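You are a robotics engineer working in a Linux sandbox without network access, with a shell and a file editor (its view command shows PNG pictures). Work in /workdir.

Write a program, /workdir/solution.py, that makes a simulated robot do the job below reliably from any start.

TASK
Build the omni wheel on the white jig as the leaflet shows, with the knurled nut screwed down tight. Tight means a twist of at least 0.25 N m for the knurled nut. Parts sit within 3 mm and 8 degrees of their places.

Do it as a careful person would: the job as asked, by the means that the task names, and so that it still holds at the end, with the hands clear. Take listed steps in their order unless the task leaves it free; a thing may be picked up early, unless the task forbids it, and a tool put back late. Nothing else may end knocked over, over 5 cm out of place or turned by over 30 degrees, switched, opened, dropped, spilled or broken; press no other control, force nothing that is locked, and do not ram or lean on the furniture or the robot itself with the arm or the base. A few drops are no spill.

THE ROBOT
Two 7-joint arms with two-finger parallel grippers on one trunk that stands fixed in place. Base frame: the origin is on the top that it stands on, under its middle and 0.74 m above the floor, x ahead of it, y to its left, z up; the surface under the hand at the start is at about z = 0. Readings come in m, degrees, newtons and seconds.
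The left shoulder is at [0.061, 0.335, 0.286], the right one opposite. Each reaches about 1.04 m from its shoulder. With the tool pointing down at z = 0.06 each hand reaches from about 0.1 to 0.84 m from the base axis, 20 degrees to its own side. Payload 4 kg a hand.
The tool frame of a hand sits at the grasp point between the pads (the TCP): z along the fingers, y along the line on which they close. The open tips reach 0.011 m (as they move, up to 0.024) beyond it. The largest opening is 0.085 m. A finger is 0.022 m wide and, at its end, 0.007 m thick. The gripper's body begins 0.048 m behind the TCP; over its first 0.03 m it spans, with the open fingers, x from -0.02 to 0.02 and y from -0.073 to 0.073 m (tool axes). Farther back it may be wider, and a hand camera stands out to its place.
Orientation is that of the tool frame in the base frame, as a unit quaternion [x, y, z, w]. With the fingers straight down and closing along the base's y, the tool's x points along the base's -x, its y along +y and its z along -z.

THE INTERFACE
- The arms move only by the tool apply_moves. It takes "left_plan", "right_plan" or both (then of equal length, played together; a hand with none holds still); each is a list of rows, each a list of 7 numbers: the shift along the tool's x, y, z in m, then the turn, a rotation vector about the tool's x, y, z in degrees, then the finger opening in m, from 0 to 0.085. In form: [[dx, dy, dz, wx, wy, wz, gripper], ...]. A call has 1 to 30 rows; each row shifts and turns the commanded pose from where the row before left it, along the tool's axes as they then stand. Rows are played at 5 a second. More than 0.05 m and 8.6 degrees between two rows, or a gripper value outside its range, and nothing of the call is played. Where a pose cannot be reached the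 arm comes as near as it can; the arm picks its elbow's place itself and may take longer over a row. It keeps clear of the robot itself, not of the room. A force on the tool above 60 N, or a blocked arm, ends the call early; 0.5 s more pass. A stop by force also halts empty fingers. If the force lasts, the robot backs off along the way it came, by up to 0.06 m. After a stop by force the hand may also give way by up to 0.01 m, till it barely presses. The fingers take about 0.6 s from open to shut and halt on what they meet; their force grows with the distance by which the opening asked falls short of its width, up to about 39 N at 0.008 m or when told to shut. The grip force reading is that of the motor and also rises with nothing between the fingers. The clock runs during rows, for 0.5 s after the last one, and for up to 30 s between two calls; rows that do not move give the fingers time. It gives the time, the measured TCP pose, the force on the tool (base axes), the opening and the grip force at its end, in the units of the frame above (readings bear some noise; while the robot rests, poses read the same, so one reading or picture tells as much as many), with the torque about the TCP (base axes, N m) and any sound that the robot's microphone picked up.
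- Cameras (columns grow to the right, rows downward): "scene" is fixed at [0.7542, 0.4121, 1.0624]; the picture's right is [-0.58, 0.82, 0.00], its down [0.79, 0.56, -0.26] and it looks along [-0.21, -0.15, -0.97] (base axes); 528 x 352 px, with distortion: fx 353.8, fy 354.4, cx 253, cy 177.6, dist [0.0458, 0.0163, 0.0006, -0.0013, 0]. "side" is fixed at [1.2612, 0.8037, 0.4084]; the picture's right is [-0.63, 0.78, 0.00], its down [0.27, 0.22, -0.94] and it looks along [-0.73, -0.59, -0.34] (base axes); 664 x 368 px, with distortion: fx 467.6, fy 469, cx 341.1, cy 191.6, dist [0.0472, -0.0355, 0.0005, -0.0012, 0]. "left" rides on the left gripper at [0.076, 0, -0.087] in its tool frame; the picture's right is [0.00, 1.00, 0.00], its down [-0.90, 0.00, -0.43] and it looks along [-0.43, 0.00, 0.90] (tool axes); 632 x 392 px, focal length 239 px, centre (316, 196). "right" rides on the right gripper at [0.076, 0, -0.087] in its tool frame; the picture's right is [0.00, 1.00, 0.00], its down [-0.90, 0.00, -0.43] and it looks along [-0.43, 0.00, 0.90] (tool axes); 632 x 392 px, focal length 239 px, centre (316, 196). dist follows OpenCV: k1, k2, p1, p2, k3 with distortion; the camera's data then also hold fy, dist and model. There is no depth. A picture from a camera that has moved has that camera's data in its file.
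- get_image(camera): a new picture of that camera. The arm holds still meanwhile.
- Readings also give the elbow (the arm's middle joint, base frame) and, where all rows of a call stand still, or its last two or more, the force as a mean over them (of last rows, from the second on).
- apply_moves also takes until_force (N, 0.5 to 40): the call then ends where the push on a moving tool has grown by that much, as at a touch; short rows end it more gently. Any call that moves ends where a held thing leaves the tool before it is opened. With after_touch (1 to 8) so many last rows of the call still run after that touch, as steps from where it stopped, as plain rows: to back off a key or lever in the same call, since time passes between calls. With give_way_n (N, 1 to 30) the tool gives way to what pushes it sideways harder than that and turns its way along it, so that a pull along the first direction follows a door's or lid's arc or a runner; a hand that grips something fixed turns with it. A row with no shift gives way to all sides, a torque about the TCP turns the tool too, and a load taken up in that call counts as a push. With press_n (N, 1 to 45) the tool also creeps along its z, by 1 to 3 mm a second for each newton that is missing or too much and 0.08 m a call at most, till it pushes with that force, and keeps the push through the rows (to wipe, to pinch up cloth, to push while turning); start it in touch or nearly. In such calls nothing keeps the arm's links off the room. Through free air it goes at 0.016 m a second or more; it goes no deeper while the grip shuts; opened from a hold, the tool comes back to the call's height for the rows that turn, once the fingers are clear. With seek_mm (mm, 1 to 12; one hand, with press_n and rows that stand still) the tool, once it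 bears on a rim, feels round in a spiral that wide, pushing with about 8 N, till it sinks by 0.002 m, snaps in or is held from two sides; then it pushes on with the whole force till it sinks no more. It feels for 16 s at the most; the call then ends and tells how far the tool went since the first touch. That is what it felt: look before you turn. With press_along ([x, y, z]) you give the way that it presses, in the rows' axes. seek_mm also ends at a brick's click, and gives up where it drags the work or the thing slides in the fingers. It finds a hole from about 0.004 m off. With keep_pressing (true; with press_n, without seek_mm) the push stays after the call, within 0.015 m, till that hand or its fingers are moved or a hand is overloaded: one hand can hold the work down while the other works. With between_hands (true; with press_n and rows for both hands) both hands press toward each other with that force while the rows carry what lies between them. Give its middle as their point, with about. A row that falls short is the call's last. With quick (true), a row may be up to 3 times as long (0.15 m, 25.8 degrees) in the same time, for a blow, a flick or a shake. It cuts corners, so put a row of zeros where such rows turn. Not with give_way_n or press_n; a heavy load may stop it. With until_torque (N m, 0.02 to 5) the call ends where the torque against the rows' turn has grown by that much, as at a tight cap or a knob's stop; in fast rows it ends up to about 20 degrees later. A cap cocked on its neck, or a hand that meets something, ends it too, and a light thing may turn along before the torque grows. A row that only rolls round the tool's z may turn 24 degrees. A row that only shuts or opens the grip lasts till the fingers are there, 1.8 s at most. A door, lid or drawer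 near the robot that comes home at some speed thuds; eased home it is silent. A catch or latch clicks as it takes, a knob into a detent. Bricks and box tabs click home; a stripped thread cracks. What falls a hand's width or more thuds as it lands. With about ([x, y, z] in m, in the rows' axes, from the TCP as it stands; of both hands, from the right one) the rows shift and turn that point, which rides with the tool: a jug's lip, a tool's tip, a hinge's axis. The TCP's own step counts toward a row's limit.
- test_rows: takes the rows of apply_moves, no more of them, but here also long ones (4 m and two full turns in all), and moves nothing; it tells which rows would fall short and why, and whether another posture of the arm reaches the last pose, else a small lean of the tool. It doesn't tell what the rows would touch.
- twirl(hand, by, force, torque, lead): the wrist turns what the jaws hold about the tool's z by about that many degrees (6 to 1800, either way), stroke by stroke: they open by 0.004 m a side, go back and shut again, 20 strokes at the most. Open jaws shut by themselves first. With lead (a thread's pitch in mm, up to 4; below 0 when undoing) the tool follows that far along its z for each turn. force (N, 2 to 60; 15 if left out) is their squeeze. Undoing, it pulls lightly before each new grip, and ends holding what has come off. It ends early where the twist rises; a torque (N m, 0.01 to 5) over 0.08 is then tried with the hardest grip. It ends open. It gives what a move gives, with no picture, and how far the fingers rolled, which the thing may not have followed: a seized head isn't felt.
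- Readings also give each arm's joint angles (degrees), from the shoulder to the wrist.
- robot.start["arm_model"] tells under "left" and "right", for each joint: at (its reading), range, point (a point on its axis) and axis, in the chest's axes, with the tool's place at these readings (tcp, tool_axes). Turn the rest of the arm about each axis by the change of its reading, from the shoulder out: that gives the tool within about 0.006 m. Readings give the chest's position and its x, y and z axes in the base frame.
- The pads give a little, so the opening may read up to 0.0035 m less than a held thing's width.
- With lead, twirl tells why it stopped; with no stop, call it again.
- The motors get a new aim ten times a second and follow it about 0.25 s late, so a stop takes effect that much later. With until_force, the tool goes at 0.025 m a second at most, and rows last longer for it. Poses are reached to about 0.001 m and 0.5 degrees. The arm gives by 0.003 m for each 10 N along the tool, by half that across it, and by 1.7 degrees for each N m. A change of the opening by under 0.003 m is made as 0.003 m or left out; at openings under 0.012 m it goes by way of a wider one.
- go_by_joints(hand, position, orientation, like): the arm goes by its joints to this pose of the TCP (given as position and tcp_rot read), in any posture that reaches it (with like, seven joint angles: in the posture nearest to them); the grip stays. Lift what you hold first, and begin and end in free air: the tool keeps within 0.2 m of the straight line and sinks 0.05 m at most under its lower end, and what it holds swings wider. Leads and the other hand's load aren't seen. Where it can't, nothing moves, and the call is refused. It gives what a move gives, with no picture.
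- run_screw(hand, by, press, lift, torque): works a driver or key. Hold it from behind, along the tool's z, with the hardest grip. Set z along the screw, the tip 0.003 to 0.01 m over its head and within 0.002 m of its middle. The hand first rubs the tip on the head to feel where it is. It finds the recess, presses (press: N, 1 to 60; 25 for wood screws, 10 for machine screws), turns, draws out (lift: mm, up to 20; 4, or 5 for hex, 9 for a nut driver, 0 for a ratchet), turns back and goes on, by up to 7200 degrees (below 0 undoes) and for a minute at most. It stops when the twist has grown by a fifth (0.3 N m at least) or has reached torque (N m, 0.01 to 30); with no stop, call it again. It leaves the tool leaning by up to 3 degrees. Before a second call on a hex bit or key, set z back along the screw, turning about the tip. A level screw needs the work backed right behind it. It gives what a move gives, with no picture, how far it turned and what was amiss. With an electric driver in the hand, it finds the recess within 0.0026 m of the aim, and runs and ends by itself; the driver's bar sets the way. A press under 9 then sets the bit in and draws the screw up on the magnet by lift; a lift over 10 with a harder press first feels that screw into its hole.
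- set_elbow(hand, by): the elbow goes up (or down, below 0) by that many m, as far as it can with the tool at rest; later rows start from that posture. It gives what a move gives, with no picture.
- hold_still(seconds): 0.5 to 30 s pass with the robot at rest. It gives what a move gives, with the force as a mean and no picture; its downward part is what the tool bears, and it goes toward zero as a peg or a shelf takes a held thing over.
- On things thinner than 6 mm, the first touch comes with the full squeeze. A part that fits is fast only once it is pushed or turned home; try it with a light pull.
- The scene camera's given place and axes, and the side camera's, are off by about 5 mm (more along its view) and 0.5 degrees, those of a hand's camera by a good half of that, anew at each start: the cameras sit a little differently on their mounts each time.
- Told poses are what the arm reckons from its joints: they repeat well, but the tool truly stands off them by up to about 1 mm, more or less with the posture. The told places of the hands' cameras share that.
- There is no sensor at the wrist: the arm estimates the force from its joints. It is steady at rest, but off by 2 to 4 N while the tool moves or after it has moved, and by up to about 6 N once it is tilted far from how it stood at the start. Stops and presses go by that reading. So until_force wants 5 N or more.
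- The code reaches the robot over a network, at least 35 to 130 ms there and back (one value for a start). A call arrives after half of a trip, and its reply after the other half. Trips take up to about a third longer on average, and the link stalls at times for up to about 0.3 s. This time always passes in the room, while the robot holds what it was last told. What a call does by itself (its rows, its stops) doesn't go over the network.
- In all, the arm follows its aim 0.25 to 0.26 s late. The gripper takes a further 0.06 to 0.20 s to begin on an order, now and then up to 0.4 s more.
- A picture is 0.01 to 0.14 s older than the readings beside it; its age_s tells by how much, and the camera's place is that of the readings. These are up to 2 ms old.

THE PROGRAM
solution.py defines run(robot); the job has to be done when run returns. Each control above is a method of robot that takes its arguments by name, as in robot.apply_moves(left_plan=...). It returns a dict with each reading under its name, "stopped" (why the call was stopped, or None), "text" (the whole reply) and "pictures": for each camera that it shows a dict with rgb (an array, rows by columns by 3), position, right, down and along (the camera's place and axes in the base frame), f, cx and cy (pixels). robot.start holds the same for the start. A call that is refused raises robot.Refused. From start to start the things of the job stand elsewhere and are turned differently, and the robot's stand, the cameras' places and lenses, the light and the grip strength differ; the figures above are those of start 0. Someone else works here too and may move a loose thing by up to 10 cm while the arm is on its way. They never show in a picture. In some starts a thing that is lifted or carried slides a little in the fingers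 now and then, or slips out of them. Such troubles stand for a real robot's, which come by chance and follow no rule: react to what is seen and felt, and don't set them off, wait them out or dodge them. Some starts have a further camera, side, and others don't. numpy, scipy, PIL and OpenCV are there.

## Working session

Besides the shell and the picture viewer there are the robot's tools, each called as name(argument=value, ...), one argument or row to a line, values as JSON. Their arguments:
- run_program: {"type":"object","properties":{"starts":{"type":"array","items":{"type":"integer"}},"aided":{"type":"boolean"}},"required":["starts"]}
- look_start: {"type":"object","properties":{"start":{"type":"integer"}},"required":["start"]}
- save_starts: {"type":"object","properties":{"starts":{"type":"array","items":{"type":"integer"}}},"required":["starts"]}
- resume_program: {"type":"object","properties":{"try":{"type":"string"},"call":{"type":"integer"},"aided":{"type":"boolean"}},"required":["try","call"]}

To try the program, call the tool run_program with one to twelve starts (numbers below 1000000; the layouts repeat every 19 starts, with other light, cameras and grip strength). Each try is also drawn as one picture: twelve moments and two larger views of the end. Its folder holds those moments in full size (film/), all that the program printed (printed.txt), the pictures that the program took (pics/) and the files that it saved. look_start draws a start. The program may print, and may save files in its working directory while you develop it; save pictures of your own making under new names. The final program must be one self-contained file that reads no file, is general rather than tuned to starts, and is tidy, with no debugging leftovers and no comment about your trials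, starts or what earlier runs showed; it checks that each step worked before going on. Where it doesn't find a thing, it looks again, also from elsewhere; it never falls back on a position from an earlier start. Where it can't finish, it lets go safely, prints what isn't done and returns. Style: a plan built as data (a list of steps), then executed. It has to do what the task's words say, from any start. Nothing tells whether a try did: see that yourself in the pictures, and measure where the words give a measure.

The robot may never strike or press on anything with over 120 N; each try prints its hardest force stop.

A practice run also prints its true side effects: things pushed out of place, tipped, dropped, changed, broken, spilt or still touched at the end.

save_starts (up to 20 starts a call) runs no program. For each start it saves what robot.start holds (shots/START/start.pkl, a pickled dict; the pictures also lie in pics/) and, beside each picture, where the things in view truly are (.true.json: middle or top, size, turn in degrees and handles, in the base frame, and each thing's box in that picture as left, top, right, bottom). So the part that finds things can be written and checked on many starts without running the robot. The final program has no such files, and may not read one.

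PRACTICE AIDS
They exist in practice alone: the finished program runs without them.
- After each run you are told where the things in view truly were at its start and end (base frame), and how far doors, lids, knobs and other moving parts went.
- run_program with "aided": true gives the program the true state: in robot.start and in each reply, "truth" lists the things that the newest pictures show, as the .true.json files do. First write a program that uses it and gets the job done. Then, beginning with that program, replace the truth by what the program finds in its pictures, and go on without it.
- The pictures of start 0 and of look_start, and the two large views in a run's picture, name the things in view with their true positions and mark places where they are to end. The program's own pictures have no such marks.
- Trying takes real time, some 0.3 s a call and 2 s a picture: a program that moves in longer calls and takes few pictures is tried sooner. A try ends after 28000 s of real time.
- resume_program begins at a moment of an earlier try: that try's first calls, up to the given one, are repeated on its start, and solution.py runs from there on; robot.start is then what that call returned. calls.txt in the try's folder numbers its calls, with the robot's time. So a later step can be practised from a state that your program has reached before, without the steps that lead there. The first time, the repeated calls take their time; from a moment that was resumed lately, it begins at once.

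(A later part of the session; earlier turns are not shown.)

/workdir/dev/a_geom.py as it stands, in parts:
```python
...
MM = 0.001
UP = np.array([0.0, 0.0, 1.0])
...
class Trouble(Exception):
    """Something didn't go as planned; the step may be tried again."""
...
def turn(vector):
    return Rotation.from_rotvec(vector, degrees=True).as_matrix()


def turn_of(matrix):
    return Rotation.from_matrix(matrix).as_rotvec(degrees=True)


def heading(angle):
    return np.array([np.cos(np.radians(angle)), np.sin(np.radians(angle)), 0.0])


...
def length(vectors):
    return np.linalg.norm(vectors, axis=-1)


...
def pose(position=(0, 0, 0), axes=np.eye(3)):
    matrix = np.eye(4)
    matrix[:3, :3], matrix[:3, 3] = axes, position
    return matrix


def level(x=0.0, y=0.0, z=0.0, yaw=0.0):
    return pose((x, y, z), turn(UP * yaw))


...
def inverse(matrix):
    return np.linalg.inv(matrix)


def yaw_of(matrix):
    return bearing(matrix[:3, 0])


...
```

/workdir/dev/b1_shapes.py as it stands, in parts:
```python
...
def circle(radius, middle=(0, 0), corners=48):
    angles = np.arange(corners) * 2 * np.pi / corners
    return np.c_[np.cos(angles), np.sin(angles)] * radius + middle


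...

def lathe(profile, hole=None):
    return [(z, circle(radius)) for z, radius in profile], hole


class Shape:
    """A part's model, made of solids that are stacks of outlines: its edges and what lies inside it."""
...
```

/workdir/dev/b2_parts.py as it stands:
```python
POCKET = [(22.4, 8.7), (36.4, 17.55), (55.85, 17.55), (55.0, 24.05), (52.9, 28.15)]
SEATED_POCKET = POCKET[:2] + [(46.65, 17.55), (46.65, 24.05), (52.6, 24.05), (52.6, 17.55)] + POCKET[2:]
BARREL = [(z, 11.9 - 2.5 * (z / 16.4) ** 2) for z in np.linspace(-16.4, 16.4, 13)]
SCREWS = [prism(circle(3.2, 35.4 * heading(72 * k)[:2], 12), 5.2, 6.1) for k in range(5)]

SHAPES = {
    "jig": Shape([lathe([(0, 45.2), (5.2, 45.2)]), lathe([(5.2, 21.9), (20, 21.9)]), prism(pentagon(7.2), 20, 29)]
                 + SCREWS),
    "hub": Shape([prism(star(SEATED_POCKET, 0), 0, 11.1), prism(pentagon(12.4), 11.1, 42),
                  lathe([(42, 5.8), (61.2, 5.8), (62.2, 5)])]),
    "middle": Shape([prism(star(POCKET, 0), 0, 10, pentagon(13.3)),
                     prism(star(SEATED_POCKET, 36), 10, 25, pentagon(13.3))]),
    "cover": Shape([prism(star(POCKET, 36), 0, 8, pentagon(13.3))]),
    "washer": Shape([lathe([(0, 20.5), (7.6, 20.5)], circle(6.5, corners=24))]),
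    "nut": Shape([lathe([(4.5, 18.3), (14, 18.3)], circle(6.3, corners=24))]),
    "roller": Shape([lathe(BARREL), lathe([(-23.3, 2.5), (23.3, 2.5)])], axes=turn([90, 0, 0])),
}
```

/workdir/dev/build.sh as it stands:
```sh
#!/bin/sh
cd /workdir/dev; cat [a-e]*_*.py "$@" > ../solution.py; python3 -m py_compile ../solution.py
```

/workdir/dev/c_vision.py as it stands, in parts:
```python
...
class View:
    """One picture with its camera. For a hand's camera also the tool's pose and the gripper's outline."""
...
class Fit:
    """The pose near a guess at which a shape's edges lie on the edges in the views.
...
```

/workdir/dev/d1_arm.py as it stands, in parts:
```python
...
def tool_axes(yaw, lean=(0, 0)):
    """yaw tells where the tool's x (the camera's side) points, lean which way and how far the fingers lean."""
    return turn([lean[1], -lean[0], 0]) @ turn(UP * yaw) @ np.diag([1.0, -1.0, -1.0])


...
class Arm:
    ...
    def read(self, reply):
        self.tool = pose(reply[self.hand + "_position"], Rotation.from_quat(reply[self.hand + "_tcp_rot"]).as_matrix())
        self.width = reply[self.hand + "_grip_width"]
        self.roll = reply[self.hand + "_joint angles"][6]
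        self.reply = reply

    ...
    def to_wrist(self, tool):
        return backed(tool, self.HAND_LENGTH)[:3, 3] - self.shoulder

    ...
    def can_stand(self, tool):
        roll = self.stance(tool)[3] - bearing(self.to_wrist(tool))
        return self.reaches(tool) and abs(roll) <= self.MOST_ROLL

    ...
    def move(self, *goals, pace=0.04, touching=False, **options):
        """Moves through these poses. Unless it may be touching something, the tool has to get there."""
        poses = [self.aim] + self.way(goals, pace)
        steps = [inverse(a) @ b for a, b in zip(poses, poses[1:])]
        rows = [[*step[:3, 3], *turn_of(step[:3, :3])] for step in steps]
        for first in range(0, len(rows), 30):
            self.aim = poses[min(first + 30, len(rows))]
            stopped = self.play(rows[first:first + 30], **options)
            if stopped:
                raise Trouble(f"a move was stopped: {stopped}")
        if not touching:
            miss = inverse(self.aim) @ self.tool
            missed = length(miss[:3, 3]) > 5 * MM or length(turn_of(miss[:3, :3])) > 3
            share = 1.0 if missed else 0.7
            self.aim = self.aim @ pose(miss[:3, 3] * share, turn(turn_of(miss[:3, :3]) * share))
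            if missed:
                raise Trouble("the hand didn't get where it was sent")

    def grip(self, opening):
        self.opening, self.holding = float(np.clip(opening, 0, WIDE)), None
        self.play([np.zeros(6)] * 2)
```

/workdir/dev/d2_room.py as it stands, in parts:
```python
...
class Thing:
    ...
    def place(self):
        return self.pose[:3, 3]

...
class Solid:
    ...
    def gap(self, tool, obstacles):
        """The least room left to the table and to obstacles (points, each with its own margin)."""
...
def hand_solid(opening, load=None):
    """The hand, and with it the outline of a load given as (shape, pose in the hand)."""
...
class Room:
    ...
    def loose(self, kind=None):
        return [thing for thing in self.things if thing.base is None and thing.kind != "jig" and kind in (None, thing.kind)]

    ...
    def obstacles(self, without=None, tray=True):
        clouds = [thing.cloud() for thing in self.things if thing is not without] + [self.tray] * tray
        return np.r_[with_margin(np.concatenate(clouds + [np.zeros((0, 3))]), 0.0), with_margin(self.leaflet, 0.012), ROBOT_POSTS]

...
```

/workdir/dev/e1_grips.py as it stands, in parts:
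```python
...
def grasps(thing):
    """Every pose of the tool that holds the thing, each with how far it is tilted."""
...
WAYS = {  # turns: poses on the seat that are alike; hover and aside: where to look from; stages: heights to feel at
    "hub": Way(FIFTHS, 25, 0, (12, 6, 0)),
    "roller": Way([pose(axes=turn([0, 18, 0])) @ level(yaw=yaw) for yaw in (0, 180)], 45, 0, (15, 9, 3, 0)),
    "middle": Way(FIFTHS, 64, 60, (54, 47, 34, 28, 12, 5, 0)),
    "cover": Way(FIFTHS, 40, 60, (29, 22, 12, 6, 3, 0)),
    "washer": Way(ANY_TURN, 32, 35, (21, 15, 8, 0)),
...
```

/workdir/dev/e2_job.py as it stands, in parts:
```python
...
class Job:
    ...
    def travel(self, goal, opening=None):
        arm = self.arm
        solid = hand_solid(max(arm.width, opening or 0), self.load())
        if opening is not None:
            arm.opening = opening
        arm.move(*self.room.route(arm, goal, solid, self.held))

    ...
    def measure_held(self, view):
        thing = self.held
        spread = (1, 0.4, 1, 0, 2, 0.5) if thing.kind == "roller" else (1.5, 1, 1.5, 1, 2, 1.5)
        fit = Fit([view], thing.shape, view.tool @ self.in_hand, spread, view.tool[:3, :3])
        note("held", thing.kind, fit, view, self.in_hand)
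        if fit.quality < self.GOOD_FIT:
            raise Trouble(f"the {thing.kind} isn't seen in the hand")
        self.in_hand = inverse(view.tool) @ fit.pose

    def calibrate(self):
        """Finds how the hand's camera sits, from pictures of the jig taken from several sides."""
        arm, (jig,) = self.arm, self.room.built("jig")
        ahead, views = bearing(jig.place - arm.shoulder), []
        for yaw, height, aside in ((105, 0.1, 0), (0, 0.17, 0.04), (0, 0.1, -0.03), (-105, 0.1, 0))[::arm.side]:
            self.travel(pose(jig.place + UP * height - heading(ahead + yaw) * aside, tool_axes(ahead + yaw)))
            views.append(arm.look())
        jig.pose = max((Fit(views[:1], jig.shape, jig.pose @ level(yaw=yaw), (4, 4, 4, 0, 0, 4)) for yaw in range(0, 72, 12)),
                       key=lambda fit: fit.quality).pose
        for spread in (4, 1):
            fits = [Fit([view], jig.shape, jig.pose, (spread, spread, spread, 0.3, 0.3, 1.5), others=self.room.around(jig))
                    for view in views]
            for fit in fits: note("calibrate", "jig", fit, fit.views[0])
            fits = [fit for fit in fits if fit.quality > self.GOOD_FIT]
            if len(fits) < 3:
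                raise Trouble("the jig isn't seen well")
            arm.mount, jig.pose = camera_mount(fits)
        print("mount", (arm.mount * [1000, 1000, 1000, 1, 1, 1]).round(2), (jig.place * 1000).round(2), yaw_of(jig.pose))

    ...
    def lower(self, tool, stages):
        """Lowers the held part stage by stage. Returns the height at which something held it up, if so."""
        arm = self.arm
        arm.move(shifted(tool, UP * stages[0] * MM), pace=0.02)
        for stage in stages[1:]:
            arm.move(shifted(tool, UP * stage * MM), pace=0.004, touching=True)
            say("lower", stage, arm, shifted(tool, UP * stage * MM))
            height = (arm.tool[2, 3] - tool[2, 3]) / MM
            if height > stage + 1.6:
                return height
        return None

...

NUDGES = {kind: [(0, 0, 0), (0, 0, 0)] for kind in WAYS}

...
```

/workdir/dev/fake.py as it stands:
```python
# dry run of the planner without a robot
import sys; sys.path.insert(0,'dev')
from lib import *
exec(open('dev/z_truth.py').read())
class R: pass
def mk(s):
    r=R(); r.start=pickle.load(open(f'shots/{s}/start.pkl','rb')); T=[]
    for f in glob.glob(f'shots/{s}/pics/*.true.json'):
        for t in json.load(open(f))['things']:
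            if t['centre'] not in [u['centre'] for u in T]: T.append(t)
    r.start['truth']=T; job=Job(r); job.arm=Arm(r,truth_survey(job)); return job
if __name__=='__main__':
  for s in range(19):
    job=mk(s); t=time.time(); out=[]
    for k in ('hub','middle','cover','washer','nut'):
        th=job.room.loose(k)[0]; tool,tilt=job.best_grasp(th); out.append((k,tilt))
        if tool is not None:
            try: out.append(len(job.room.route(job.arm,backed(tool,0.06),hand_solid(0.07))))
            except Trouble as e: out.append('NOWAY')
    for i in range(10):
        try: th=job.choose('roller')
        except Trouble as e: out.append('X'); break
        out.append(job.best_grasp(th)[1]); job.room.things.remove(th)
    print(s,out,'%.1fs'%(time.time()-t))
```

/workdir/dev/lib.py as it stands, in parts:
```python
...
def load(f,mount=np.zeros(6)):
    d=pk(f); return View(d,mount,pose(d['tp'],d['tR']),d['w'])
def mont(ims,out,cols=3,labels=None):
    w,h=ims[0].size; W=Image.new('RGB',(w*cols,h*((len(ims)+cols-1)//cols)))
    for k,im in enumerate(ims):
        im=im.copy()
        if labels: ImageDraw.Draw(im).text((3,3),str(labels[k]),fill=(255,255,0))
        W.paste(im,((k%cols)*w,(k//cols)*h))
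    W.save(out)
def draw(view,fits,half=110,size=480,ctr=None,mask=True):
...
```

```bash
cd /workdir; cut -c1-170 runs/007_start6/printed.txt | head -150
```

```text
10 rollers
  v1 calibrate jig [507.1 203.9   5.9] yaw -180.0 d [-0.   0.  -0.  -0.1 -0.1  0. ] q 0.66 n 574
  v2 calibrate jig [506.4 200.1   6.2] yaw -179.9 d [-0.7 -3.8  0.3 -0.2  0.1  0. ] q 0.68 n 497
  v3 calibrate jig [507.8 200.3   5.3] yaw -179.9 d [ 0.8 -3.6 -0.6  0.   0.4  0.1] q 0.63 n 587
  v4 calibrate jig [503.5 200.9   5.3] yaw -179.9 d [-3.6 -3.  -0.7  0.2  0.1  0.1] q 0.65 n 575
  v1 calibrate jig [505.7 202.    0.8] yaw -179.7 d [-0.1  0.1  0.8  0.1 -0.1 -0. ] q 0.66 n 574
  v2 calibrate jig [505.7 202.    1.4] yaw -179.7 d [-0.1  0.1  1.4 -0.2 -0.  -0. ] q 0.67 n 496
  v3 calibrate jig [506.1 201.9  -0.1] yaw -179.7 d [ 0.4  0.  -0.1 -0.   0.1  0. ] q 0.64 n 587
  v4 calibrate jig [505.6 201.9   0.1] yaw -179.7 d [-0.2  0.   0.1 -0.1  0.1  0. ] q 0.65 n 575
mount [-1.22  1.6   5.34  0.58  0.01 -0.26] [505.76 201.9    0.  ] -179.68437371036174
STEP hub on the jig
  v5 measure middle [471.6  87.6   0.3] yaw 166.2 d [-0.7  0.3  0.3  0.   0.   0.2] q 0.59 n 1537
    down 0.008 () err [-0.1 -0.5  0.2] F [-0.5, 0.5, -0.5] w 0.0704 t 19.4 
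    down 0.0 () err [-0.5  0.1  0.1] F [-1.0, 0.3, 0.0] w 0.0704 t 20.4 
    gripped middle (0,) err [-0.6 -0.2  0.5] F [-1.9, 0.7, 1.0] w 0.046 t 22.2 [  4  51 -41  98  44  48  56]
  v6 held middle [473.1  88.4  39.3] yaw 166.3 d [-1.3 -0.   1.4 -0.2  0.5 -0.1] q 0.55 n 1156
    lower 3 () err [ 1.1 -0.5 -0.1] F [-0.8, -0.5, -2.4] w 0.046 t 28.0 
    lower 0 () err [ 0.8 -0.2  0.3] F [-1.1, -0.6, -2.0] w 0.046 t 29.0 
    let go middle () err [ 0.9 -0.3  0.4] F [-1.1, -0.6, -0.2] w 0.0544 t 30.1 [ 10  51 -42  99  46  48  54]
  v7 measure hub [490.1 318.1   0.4] yaw -150.5 d [1.2 0.3 0.4 0.  0.  0.5] q 0.60 n 1121
    down 0.008 () err [-0.3 -0.5 -0.3] F [-0.8, -0.4, 0.6] w 0.0484 t 37.6 
    down 0.0 () err [ 0.1 -0.2 -0.1] F [-0.8, -0.8, 0.7] w 0.0484 t 38.5 
    gripped hub (0,) err [ 0.3 -0.1  0. ] F [-0.5, -0.6, 0.7] w 0.0292 t 39.9 [-23  45 -37 107  40  42  59]
  v8 held hub [506.3 201.3  44.5] yaw -179.4 d [-0.4 -0.6  1.  -0.2 -0.  -0.1] q 0.54 n 788
  v8 measure jig [505.8 201.9   0.1] yaw -179.6 d [-0.1 -0.   0.1  0.  -0.   0.1] q 0.60 n 199
    lower 6 () err [0.3 0.2 0.1] F [-0.6, -0.3, -1.8] w 0.0292 t 46.2 
    lower 0 () err [0.2 0.1 0.1] F [-0.1, -0.3, -1.7] w 0.0292 t 47.3 
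    let go hub () err [0.3 0.1 0.2] F [-0.5, -0.3, 0.1] w 0.0416 t 48.5 [-12  48 -46 100  43  51  73]
  v9 measure hub [505.5 201.6  20.5] yaw -179.9 d [ 0.2  0.3  0.3  0.1 -0.2  0.1] q 0.52 n 1100
   TRUE hub plate [0.507, 0.202, 0.051] 180.0 0 [0.02, 0.083]
STEP roller 1 in the hub
  v10 measure roller [365.6 175.2  17.8] yaw 0.9 d [ 0.6  0.2 -0.2  0.   0.   0.9] q 0.53 n 196
    down 0.008 () err [-0.  -0.2 -0.2] F [0.2, -0.2, 0.2] w 0.0304 t 55.5 
    down 0.0 () err [ 1.  -0.1  0. ] F [-0.2, 0.2, -0.6] w 0.0304 t 56.5 
    gripped roller (0,) err [-0. -0.  0.] F [-2.1, -0.2, -0.7] w 0.0236 t 57.8 [  5  37 -30 125  41  28  21]
  v11 held roller [456.3 203.1  73.2] yaw -0.1 d [-0.8 -0.2  0.4  0.   1.7  0.3] q 0.61 n 137
  v11 measure hub [505.  202.   19.8] yaw -179.8 d [ 0.6 -0.4 -0.7  0.   0.1  0.1] q 0.53 n 878
    lower 9 () err [-0.2 -0.6  0.7] F [-1.9, -0.9, 2.0] w 0.0236 t 64.4 
    lower 3 () err [ 0.  -0.7  0.3] F [-0.6, -0.4, -0.5] w 0.0236 t 66.3 
    lower 0 () err [ 0.5 -0.9  0.9] F [-0.9, 0.0, 1.4] w 0.0236 t 67.2 
    let go roller () err [ 0.6 -0.6 -0.6] F [-0.7, -0.9, 0.7] w 0.03 t 69.1 [ 27  33   2 129  75   9 -10]
  v12 measure hub [504.9 201.8  19.8] yaw -178.3 d [0.1 0.2 0.1 0.1 0.1 1.5] q 0.55 n 971
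  v12 measure roller [455.4 200.   27.5] yaw -179.2 d [-0.1  0.3 -0.6  1.8  0.  -0.8] q 0.70 n 131
   seat miss [-0.08  0.33 -0.6 ]
   TRUE wheel roller [0.454, 0.2, 0.028] -179.0 90 [0.014, 0.042]
STEP roller 2 in the hub
  v13 measure roller [365.3 259.3  17.8] yaw 1.3 d [ 0.3  0.3 -0.2  0.   0.   1.3] q 0.52 n 196
    down 0.008 () err [ 0.4 -0.5 -0. ] F [-0.6, 0.6, 0.8] w 0.03 t 75.9 
    down 0.0 () err [ 0.2 -0.2 -0.1] F [-0.4, 0.0, 0.0] w 0.03 t 76.8 
    gripped roller (0,) err [ 0.2 -0.3 -0.2] F [-0.4, 0.1, 0.0] w 0.0236 t 78.0 [ -9  36 -30 130  44  25  31]
  v14 held roller [490.3 153.7  73. ] yaw 73.1 d [-0.6  0.   0.3  0.   1.8  0.6] q 0.63 n 135
  v14 measure hub [505.2 200.8  20.3] yaw -178.4 d [-0.2  1.   0.4 -0.1  0.2 -0. ] q 0.61 n 875
    lower 9 () err [-0.1  0.4 -0.3] F [-0.5, -0.7, 1.4] w 0.0236 t 87.0 
    lower 3 () err [0.  0.4 0.8] F [-1.1, 0.2, 0.7] w 0.0236 t 88.1 
    lower 0 () err [0.2 0.3 0.5] F [-0.5, 0.0, 1.2] w 0.0236 t 89.1 
    let go roller () err [0.2 0.3 0.6] F [-0.5, -0.1, 1.3] w 0.0292 t 90.2 [ 27  46 -10  95  31  52 -42]
  v15 measure hub [505.6 200.7  20.3] yaw -177.7 d [-0.3  0.1  0.1 -0.1  0.1  0.7] q 0.62 n 977
  v15 measure roller [492.7 152.6  28.1] yaw -105.6 d [ 0.2  0.6 -0.4  2.1  0.   0. ] q 0.67 n 133
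   seat miss [ 0.17  0.61 -0.45]
   TRUE wheel roller [0.492, 0.153, 0.028] -106.0 90 [0.014, 0.042]
STEP roller 3 in the hub
  v16 measure roller [312.2 175.   17.8] yaw 0.5 d [ 0.2  0.  -0.2  0.   0.   0.5] q 0.56 n 196
    down 0.008 () err [-0.1  0.4 -0.3] F [-0.4, -1.4, 1.4] w 0.0292 t 98.5 
    down 0.0 () err [-0.1  0.5  0.1] F [0.0, -1.0, 1.2] w 0.0292 t 99.5 
    gripped roller (0,) err [0.1 0.5 0.1] F [0.7, -1.1, 1.2] w 0.0232 t 100.8 [ 10  34 -29 134  46  22  12]
  v17 held roller [547.4 173.6  72.7] yaw -33.4 d [-0.5 -0.6  0.9  0.   1.7 -0.2] q 0.60 n 136
  v17 measure hub [506.3 201.   20.1] yaw -177.5 d [-0.8 -0.2 -0.3 -0.1 -0.2  0.2] q 0.65 n 732
    lower 9 () err [ 0.1 -0.4 -0.6] F [-0.8, -0.4, 0.9] w 0.0232 t 110.3 
    lower 3 () err [-0.1 -0.3 -0.2] F [-0.5, -0.9, 1.2] w 0.0232 t 111.5 
    lower 0 () err [-0.2 -0.3 -0.5] F [-0.6, -0.1, 0.6] w 0.0232 t 112.5 
    let go roller () err [-0.1 -0.4 -0.3] F [-0.7, -0.5, 0.9] w 0.0292 t 113.6 [  2  64 -44  67  41  82  77]
  v18 measure hub [506.1 201.   20.4] yaw -178.2 d [ 0.1  0.   0.3 -0.1 -0.2 -0.7] q 0.63 n 857
  v18 measure roller [547.2 172.1  28.3] yaw -33.3 d [ 0.5 -0.8 -0.1 -1.9  0.   0.9] q 0.51 n 135
   seat miss [ 0.47 -0.79 -0.14]
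   TRUE wheel roller [0.547, 0.173, 0.028] 146.0 90 [0.014, 0.042]
STEP roller 4 in the hub
  v19 measure roller [312.3 259.4  17.8] yaw 0.3 d [ 0.3  0.4 -0.2  0.   0.   0.3] q 0.57 n 196
    down 0.008 () err [-0.5  0.2 -0.3] F [-0.9, -1.1, 0.0] w 0.0292 t 121.4 
    down 0.0 () err [-0.1  0.   0.1] F [-1.7, -0.5, -0.4] w 0.0292 t 122.4 
    gripped roller (0,) err [0. 0. 0.] F [-1.8, -0.5, -0.2] w 0.0232 t 123.8 [ -4  32 -26 140  52  17  20]
  v20 held roller [544.5 231.4  72.3] yaw 38.0 d [-0.8 -0.2  0.2  0.   1.7 -0.1] q 0.59 n 136
  v20 measure hub [506.6 202.2  20.4] yaw -178.2 d [-0.5 -1.3  0.   0.1  0.  -0. ] q 0.66 n 690
    lower 9 () err [-0.9 -0.6 -1.3] F [0.4, 0.8, 0.9] w 0.0232 t 132.2 
    lower 3 () err [-0.1 -0.1 -0.2] F [-0.2, 0.5, 1.3] w 0.0232 t 133.4 
    lower 0 () err [-0.4 -0.2 -0.7] F [-0.4, -0.1, 1.4] w 0.0232 t 134.3 
    let go roller () err [-0.4 -0.2 -0.5] F [-0.4, 0.0, 1.6] w 0.0292 t 135.5 [-14  58 -36  76  20  67  32]
  v21 measure hub [507.1 202.5  20.3] yaw -179.1 d [-0.5 -0.2 -0.   0.1  0.  -0.9] q 0.68 n 820
  v21 measure roller [547.1 232.   27.8] yaw 36.6 d [-0.  -0.4 -0.6 -2.   0.  -0.3] q 0.63 n 129
   seat miss [-0.01 -0.44 -0.61]
   TRUE wheel roller [0.546, 0.232, 0.028] -144.0 90 [0.014, 0.042]
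STEP roller 5 in the hub
  v22 measure roller [261.3 175.3  17.7] yaw 1.0 d [ 0.3  0.3 -0.3  0.   0.   1. ] q 0.55 n 196
    down 0.008 () err [-0.5  0.1 -0.2] F [-0.8, -0.1, 0.6] w 0.0292 t 143.7 
    down 0.0 () err [-0.7  0.3  0.3] F [-0.6, 0.1, -0.1] w 0.0292 t 144.7 
    gripped roller (0,) err [-0.7  0.3  0.3] F [-0.5, 0.1, -0.1] w 0.0232 t 145.9 [ 20  31 -24 141  50  16   0]
  v23 held roller [491.1 249.7  72.3] yaw 108.7 d [-0.4 -0.2  0.4  0.   2.   0. ] q 0.65 n 136
  v23 measure hub [505.9 203.   20.1] yaw -179.1 d [ 1.3 -0.6 -0.3 -0.   0.1 -0. ] q 0.61 n 694
    lower 9 () err [ 0.1 -0.9 -0.1] F [-1.1, -0.3, 0.6] w 0.0232 t 154.6 
    lower 3 () err [ 0.1 -0.6  0.2] F [-0.8, -0.9, 1.0] w 0.0232 t 155.8 
    lower 0 () err [ 0.  -0.7 -0.2] F [-0.2, -1.7, 0.9] w 0.0232 t 156.8 
    let go roller () err [-0.1 -0.7 -0.3] F [-0.3, -1.7, 1.2] w 0.0292 t 157.9 [-21  42 -27 113  -1  25 -16]
  v24 measure hub [506.1 203.   20.1] yaw -179.8 d [-0.2  0.  -0.   0.   0.1 -0.7] q 0.67 n 819
  v24 measure roller [491.2 250.   28. ] yaw 108.6 d [-0.3 -0.5 -0.2 -1.9  0.   0.4] q 0.66 n 134
   seat miss [-0.34 -0.5  -0.19]
   TRUE wheel roller [0.49, 0.25, 0.028] -72.0 90 [0.013, 0.043]
STEP middle plate on the hub
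  v25 measure middle [446.4  49.    0.5] yaw 160.8 d [ 0.9  1.1  0.5  0.   0.  -0.3] q 0.56 n 1546
    down 0.008 () err [0.2 0.2 0.4] F [-1.2, 0.2, 0.1] w 0.0708 t 166.2 
    down 0.0 () err [-0.2  0.2  0.2] F [-1.0, -0.8, 0.6] w 0.0708 t 167.2 
    gripped middle (0,) err [0.1 0.2 0.6] F [-1.7, -1.0, 0.3] w 0.046 t 168.6 [ 30  43 -11 101  12  37 -64]
  v26 held middle [456.5 167.7  93.4] yaw -179.3 d [-1.5 -0.3  1.5 -0.1  0.4 -0.5] q 0.63 n 1164
  v26 measure hub [505.  201.6  21.1] yaw -179.9 d [ 1.2  1.5  1.1 -0.1  0.1 -0.1] q 0.65 n 540
    lower 47 () err [-0.  -0.3  0.3] F [-1.4, 0.2, -0.7] w 0.046 t 177.1 
    lower 34 () err [-0.3 -0.4 -0.1] F [-0.2, 0.2, -1.3] w 0.046 t 178.7 
    lower 28 () err [-0.2 -0.4  0.2] F [-0.3, 0.3, -1.4] w 0.046 t 179.8 
    lower 12 () err [ 0.2 -0.2  0.7] F [0.0, 1.7, -0.3] w 0.046 t 181.4 
    lower 5 () err [ 0.1 -0.1  0.5] F [-0.3, 1.6, 0.0] w 0.046 t 182.6 
    lower 0 () err [-0.  -0.1  0.6] F [0.6, 0.8, 0.0] w 0.046 t 183.7 
    let go middle () err [-0.6 -1.1  0.8] F [-1.0, -0.8, 0.9] w 0.0544 t 184.9 [ 12  38  -7 102   6  40 -58]
  v27 measure middle [505.8 201.8  31.7] yaw -179.6 d [-0.7 -0.2 -0.6 -0.1  0.4  0.1] q 0.64 n 1305
   TRUE middle plate [0.505, 0.202, 0.044] -180.0 0 [0.031, 0.056]
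STEP roller 1 in the middle
  v28 measure roller [261.3 258.4  17.8] yaw 0.2 d [ 0.3 -0.6 -0.2  0.   0.   0.2] q 0.53 n 196
    down 0.008 () err [ 0.  -0.5  0. ] F [0.0, -0.5, 0.4] w 0.0304 t 192.4 
    down 0.0 () err [-0.5  0.1 -0.3] F [0.1, -0.7, 1.2] w 0.0304 t 193.3 
    gripped roller (6,) err [-0.3 -0.3 -0.3] F [-1.4, -1.3, 1.4] w 0.0228 t 194.7 [ 18  29   1 144  -9  14 -98]
  v29 held roller [466.  171.7  97.8] yaw 36.3 d [ 0.2 -0.2  0.2  0.   1.7 -0.1] q 0.49 n 136
  v29 measure middle [505.3 200.9  31.4] yaw -179.8 d [ 0.5  0.8 -0.3  0.2 -0.1 -0.1] q 0.66 n 961
    lower 9 () err [ 0.2 -0.8  1.7] F [-2.1, -0.2, 4.1] w 0.0228 t 204.4 
  v30 held roller [464.8 171.9  98.2] yaw 36.6 d [-0.3 -0.1  0.2  0.   0.2 -0.1] q 0.51 n 133
  v30 measure middle [505.2 201.   31.6] yaw 179.9 d [ 0.1 -0.1  0.2  0.1 -0.  -0.3] q 0.65 n 980
    lower 9 () err [-0.4 -0.2 -0.1] F [-1.0, -0.8, -0.4] w 0.0232 t 209.5 
    lower 3 () err [-0.1 -0.2 -0.2] F [-0.6, -1.6, -0.4] w 0.0228 t 210.6 
    lower 0 () err [ 0.3 -0.2 -0.5] F [0.3, -1.1, -0.5] w 0.0228 t 211.6 
    let go roller () err [ 0.2 -0.2 -0.5] F [-0.2, -1.5, -0.4] w 0.0288 t 212.8 [ 23  36 -16 114  47  38 -22]
  v31 measure middle [505.  200.2  31.7] yaw -179.5 d [ 0.2  0.8  0.1  0.1 -0.   0.6] q 0.67 n 1063
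  v31 measure roller [465.3 170.3  53.4] yaw -143.3 d [ 0.1  0.6 -0.3  2.3  0.   0.2] q 0.52 n 141
   seat miss [ 0.1   0.57 -0.28]
   TRUE wheel roller [0.465, 0.171, 0.053] 36.0 90 [0.039, 0.067]
STEP roller 2 in the middle
  v32 measure roller [208.1 175.2  17.8] yaw -0.9 d [ 0.1  0.2 -0.2  0.   0.  -0.9] q 0.50 n 199
    down 0.008 () err [-0.7 -0.1  0.6] F [-1.2, -0.2, 1.9] w 0.0284 t 219.8 
    down 0.0 () err [-0.7  0.2  0.5] F [-1.0, -0.7, 1.3] w 0.0284 t 220.8 
    gripped roller (9,) err [-0.1 -0.3  0.5] F [1.0, -1.4, 0.9] w 0.0236 t 222.1 [ 14  34 -32 141  35  20  15]
  v33 held roller [520.4 154.2  99.2] yaw 109.2 d [-0.2 -0.3  0.1  0.   2.1 -0.6] q 0.45 n 138
  v33 measure middle [506.1 200.5  31.8] yaw -179.5 d [-1.1 -0.2  0.1 -0.1  0.1  0. ] q 0.65 n 986
    lower 9 () err [0.1 0.6 1.8] F [-1.1, -1.3, 2.6] w 0.0236 t 231.9 
  v34 held roller [521.1 152.9  99.2] yaw 108.7 d [-0.4  0.2  0.4  0.  -0.1 -0.5] q 0.49 n 138
  v34 measure middle [506.1 200.5  31.8] yaw -179.5 d [ 0.   0.   0.  -0.1  0.1  0. ] q 0.66 n 1002
    lower 9 () err [0.5 0.  1.2] F [-0.7, 0.1, 3.2] w 0.0236 t 237.0 
```

View /workdir/runs/007_start6/film.png

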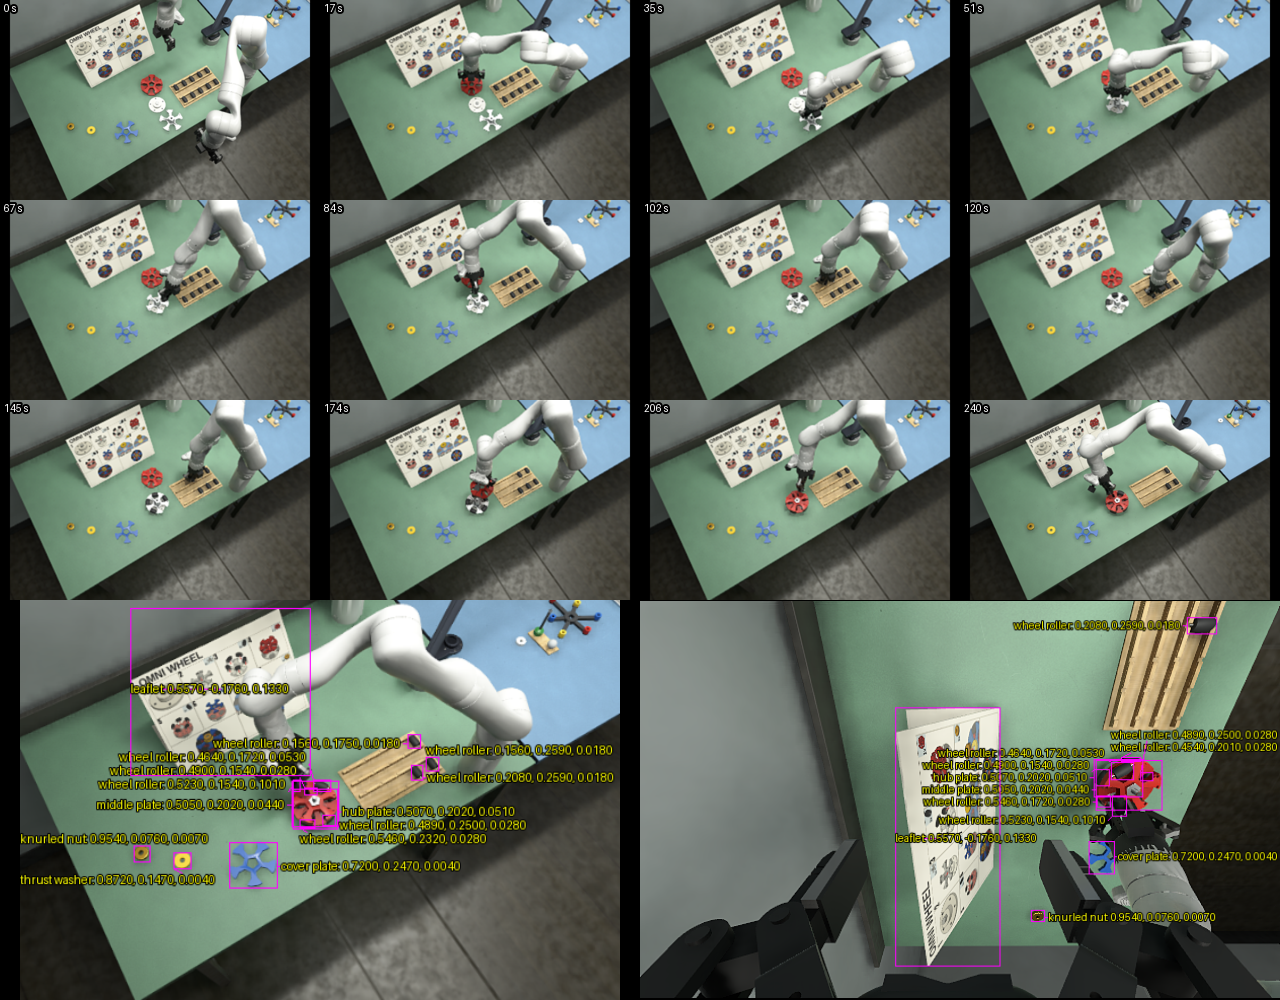

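```bash
cd /workdir; cat >> dev/lib.py <<'E'
def lv(run,n,mount=None):
    d=pickle.load(open(glob.glob(f'/workdir/runs/{run:03d}_*/v{n:03d}.pkl')[0],'rb')); t=d['told']
    if mount is None:
        M=inverse(t)@d['camera']; mount=np.r_[M[:3,3],turn_of(M[:3,:3])]
    return View(dict(rgb=d['rgb'],position=t[:3,3],right=t[:3,0],down=t[:3,1],along=t[:3,2],f=d['focal'][0],cx=d['centre'][0]+.5,cy=d['centre'][1]+.5),mount,d['tool'],d['opening'])
def lf(run,n,what,kind):
    k,guess,p,spread,axes,others=pickle.load(open(glob.glob(f'/workdir/runs/{run:03d}_*/v{n:03d}_{what}_{kind}.fit')[0],'rb'))
    class F: pass
    f=F(); f.shape=SHAPES[k]; f.guess=guess; f.pose=p; f.spread=spread; f.axes=axes; f.others=[(SHAPES[a],b) for a,b in others]; f.sp=spread/[MM,MM,MM,1,1,1]
    return f
def bright(v,g=0.55):
    v.rgb=255*(v.rgb/255)**g; return v
E
cat > dev/t8.py <<'E'
import sys; sys.path.insert(0,'dev')
from lib import *
ims=[]
for n,w in ((11,'held'),(17,'held'),(33,'held'),(12,'measure'),(21,'measure'),(13,'measure')):
    v=bright(lv(7,n)); f=lf(7,n,w,'roller'); ims.append(draw(v,f,half=48 if w=='held' else 36,size=620,mask=False))
mont(ims,'t0.png',3)
E
python3 dev/t8.py
```

```text
(no output)
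```

View /workdir/t0.png

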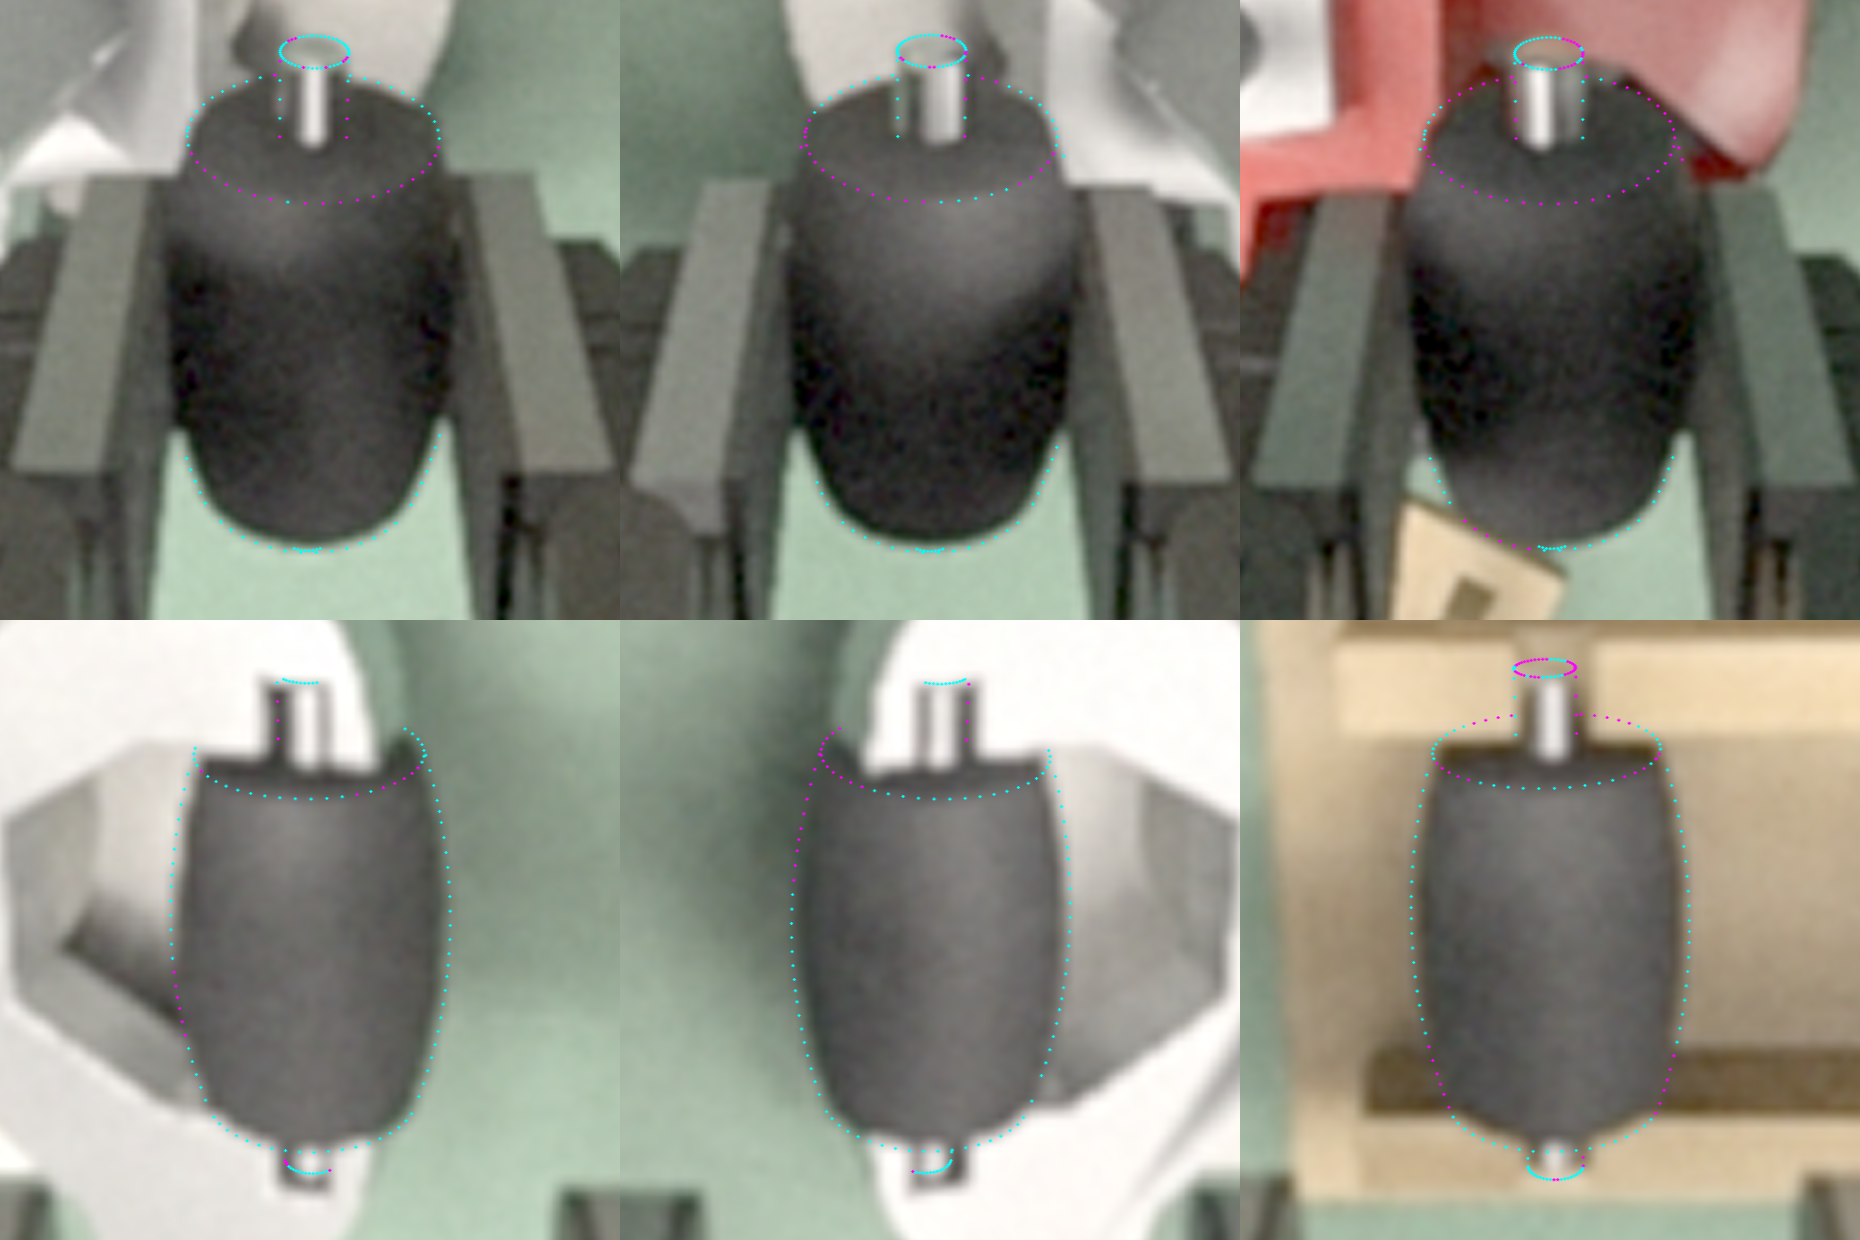

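```bash
cd /workdir; python3 - <<'E'
s=open('dev/b1_shapes.py').read()
s=s.replace('''def lathe(profile, hole=None):
    return [(z, circle(radius)) for z, radius in profile], hole
''','''def lathe(profile, hole=None):
    corners = int(np.clip(4 * max(radius for _, radius in profile), 10, 60))
    return [(z, circle(radius, corners=corners)) for z, radius in profile], hole
''')
open('dev/b1_shapes.py','w').write(s)
E
cat > dev/t9.py <<'E'
import sys; sys.path.insert(0,'dev')
from lib import *
c=np.load('dev/c6b.npy')
H=[(lv(7,n,c),lf(7,n,'held','roller')) for n in (11,14,17,20,23,29,33)]
T=[(lv(7,n,c),lf(7,n,'measure','roller')) for n in (10,13,16,19,22,28,32)]
D=[(lv(7,n,c),lf(7,n,'measure','roller')) for n in (12,15,18,21,24,31)]
def mk(r0,r1,hl,pl):
    B=[(z,r0-(r0-r1)*(z/hl)**2) for z in np.linspace(-hl,hl,13)]
    return Shape([lathe(B),lathe([(-pl,2.5),(pl,2.5)])],axes=turn([90,0,0]))
def ev(p,show=False):
    S=mk(*p); q=[]
    for (v,f),(vt,ft) in zip(H,T):
        a=Fit([vt],S,ft.guess,(2,2,0.3,0,0,2),ft.axes)
        g=f.guess@level(*(inverse(ft.pose)@a.pose)[:3,3]*[0,1,0]*np.sign(ft.pose[:3,1]@vt.tool[:3,0])*np.sign(f.guess[:3,1]@v.tool[:3,0]))
        b=Fit([v],S,g,(1,.4,0.5,0,0,.5),f.axes); q+=[a.quality,b.quality]
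        if show:
            b2=Fit([v],S,g,(1,.4,1,0,2,.5),f.axes); print((b.state*b.spread*[1e3,1e3,1e3,1,1,1]).round(2),(b2.state*b2.spread*[1e3,1e3,1e3,1,1,1]).round(2),round(a.quality,2),round(b.quality,2),(a.pose[:3,3]*1000).round(2))
    for v,f in D:
        b=Fit([v],S,f.guess,(1,1,0.3,0,0,1),f.axes,f.others); q.append(b.quality)
        if show: print('seated',(b.state*b.spread*[1e3,1e3,1e3,1,1,1]).round(2),np.sign(f.axes[:,1]@v.tool[:3,0]))
    return np.mean(q)
p=[11.9,9.4,16.4,23.3]; best=ev(p,True); print(best)
for it in range(2):
  for k in range(4):
    for s in (-1,1):
        while True:
            q=list(p); q[k]+=s*0.15; e=ev(q)
            if e>best: best,p=e,q
            else: break
  print(np.round(p,2),best)
ev(p,True)
E
time python3 dev/t9.py
```

```text
[-0.77 -0.19  0.7   0.    0.    0.36] [-0.72 -0.16  0.62  0.    1.5   0.45] 0.57 0.56 [365.6  174.91  17.87]
[-0.51  0.09  0.67  0.    0.    0.71] [-0.46  0.13  0.58  0.    1.57  0.73] 0.58 0.53 [365.34 259.06  17.87]
[-0.26 -0.52  0.91  0.    0.    0.12] [-0.36 -0.51  1.14  0.    1.38  0.03] 0.57 0.55 [312.28 174.79  17.86]
[-0.7  -0.11  0.58  0.    0.    0.19] [-0.67 -0.1   0.47  0.    1.38  0.17] 0.59 0.56 [312.32 259.08  17.86]
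[-0.33 -0.1   0.75  0.    0.    0.33] [-0.27 -0.11  0.63  0.    1.85  0.28] 0.6 0.58 [261.32 174.91  17.84]
[ 0.87 -0.08  0.25  0.    0.    0.22] [ 0.81 -0.08  0.27  0.    0.71  0.19] 0.59 0.52 [261.33 258.6   17.92]
[-0.02 -0.2   0.37  0.    0.   -0.28] [-0.01 -0.19  0.35  0.    1.52 -0.35] 0.5 0.41 [208.09 174.95  17.85]
seated [ 0.01  0.48 -0.21  0.    0.   -0.81] 1.0
seated [ 0.24  0.79 -0.19  0.    0.   -0.43] 1.0
seated [ 0.49 -0.88 -0.12  0.    0.    0.46] -1.0
seated [ 0.19 -0.98 -0.13  0.    0.    0.06] -1.0
seated [-0.39 -0.5  -0.14  0.    0.    0.11] -1.0
seated [ 0.14  0.68 -0.11  0.    0.    0.03] 1.0
0.550320015477618
[11.75  9.4  16.1  22.7 ] 0.5859319986025906
[11.75  9.4  15.95 22.7 ] 0.5865934532561562
[-0.13 -0.16 -0.1   0.    0.    0.49] [-0.04 -0.15 -0.23  0.    0.23  0.5 ] 0.61 0.62 [365.59 174.88  18.07]
[ 0.07  0.11 -0.1   0.    0.    0.73] [ 0.16  0.12 -0.22  0.    0.2   0.75] 0.61 0.57 [365.33 258.99  18.07]
[ 0.36 -0.52  0.23  0.    0.    0.07] [ 0.32 -0.51  0.31  0.    0.23  0.05] 0.61 0.62 [312.22 174.8   18.06]
[-0.18 -0.12 -0.23  0.    0.    0.15] [-0.11 -0.12 -0.35  0.   -0.15  0.16] 0.62 0.6 [312.31 258.95  18.07]
[ 0.25 -0.12 -0.04  0.    0.    0.3 ] [ 0.35 -0.12 -0.17  0.    0.4   0.28] 0.62 0.64 [261.3  174.85  18.04]
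[ 0.95 -0.08 -0.15  0.    0.    0.23] [ 1.02 -0.08 -0.17  0.   -0.47  0.23] 0.59 0.49 [261.32 258.56  18.1 ]
[ 0.2  -0.19 -0.1   0.    0.   -0.39] [ 0.27 -0.18 -0.21  0.    0.09 -0.38] 0.53 0.45 [208.08 174.8   18.06]
seated [ 0.13  0.56 -0.02  0.    0.   -0.72] 1.0
seated [ 0.27  0.71 -0.04  0.    0.   -0.14] 1.0
seated [ 0.43 -0.68 -0.02  0.    0.   -0.  ] -1.0
seated [ 0.14 -0.69 -0.03  0.    0.   -0.49] -1.0
seated [-0.35 -0.28 -0.02  0.    0.   -0.25] -1.0
seated [0.1  0.69 0.02 0.   0.   0.19] 1.0
real	0m10.374s
user	0m19.155s
sys	0m0.778s
```

```bash
cd /workdir; python3 - <<'E'
s=open('dev/b2_parts.py').read()
s=s.replace("BARREL = [(z, 11.9 - 2.5 * (z / 16.4) ** 2) for z in np.linspace(-16.4, 16.4, 13)]","BARREL = [(z, 11.75 - 2.35 * (z / 16) ** 2) for z in np.linspace(-16, 16, 13)]").replace("(-23.3, 2.5), (23.3, 2.5)","(-22.8, 2.5), (22.8, 2.5)")
open('dev/b2_parts.py','w').write(s)
s=open('dev/e2_job.py').read()
s=s.replace('''        for yaw, height, aside in ((105, 0.1, 0), (0, 0.17, 0.04), (0, 0.1, -0.03), (-105, 0.1, 0))[::arm.side]:
            self.travel(pose(jig.place + UP * height - heading(ahead + yaw) * aside, tool_axes(ahead + yaw)))
''','''        for yaw, height, beyond in ((90, 0.1, 0), (90, 0.1, -0.14), (90, 0.1, 0.14), (0, 0.12, 0.02), (0, 0.12, -0.09), (-90, 0.1, 0)):
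            self.travel(pose(jig.place + UP * height + heading(ahead) * beyond, tool_axes(ahead + yaw * arm.side)))
''').replace('''(4, 4, 4, 0, 0, 4)) for yaw in range(0, 72, 12)),''','''(4, 4, 4, 0, 0, 4)) for yaw in range(0, 72, 12)),''')
s=s.replace('''            if height > stage + 1.6:
                return height
''','''            if height > stage + 1.8:
                return height
            if height < stage + 0.9:
                arm.settle(0.4)
''')
s=s.replace('''NUDGES = {kind: [(0, 0, 0), (0, 0, 0)] for kind in WAYS}''','''NUDGES = {kind: [(0, 0, 0), (0, 0, 0), (0, 0.8, 0), (0, -0.8, 0), (0.8, 0, 0), (-0.8, 0, 0)] for kind in WAYS}''')
s=s.replace("(1, 0.4, 1, 0, 2, 0.5) if thing.kind","(1, 0.4, 0.6, 0, 0.7, 0.5) if thing.kind")
open('dev/e2_job.py','w').write(s)
s=open('dev/d1_arm.py').read()
a=s.index("        if not touching:"); b=s.index("    def grip(")
s=s[:a]+'''        if not touching:
            miss = inverse(self.aim) @ self.tool
            if length(miss[:3, 3]) > 5 * MM or length(turn_of(miss[:3, :3])) > 3:
                self.aim = self.tool
                raise Trouble("the hand didn't get where it was sent")
            self.settle(0.7)

    def settle(self, share):
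        """Rows only tell steps, so the pose aimed at drifts: in free air the reading corrects it."""
        miss = inverse(self.aim) @ self.tool
        self.aim = self.aim @ pose(miss[:3, 3] * share, turn(turn_of(miss[:3, :3]) * share))

'''+s[b:]
open('dev/d1_arm.py','w').write(s)
E
cat > dev/t10.py <<'E'
from fake import *
job=mk(6); arm=job.arm
job.room.things=[t for t in job.room.things if t.kind!='roller' or length(t.place[:2]-[0.156,0.259])<0.01]
th=job.room.loose('roller')[0]; solid=hand_solid(0.0303); ob=job.room.obstacles(th,False)
for tool,tilt in grasps(th):
    if 23<tilt<34 and tool[0,2]<0: print(tilt,round(yaw_of(tool)),length(arm.to_wrist(tool)).round(4),arm.can_stand(tool),solid.gap(tool,ob).round(4))
E
python3 dev/t10.py
```

```text
10 rollers
24 90 0.2436 False 0.0023
27 90 0.2576 True 0.0007
30 90 0.2715 True 0.0
33 90 0.2854 True 0.0035
33 -90 0.2854 True 0.0035
30 -90 0.2715 True 0.0
27 -90 0.2576 True 0.0007
24 -90 0.2436 False 0.0023
```

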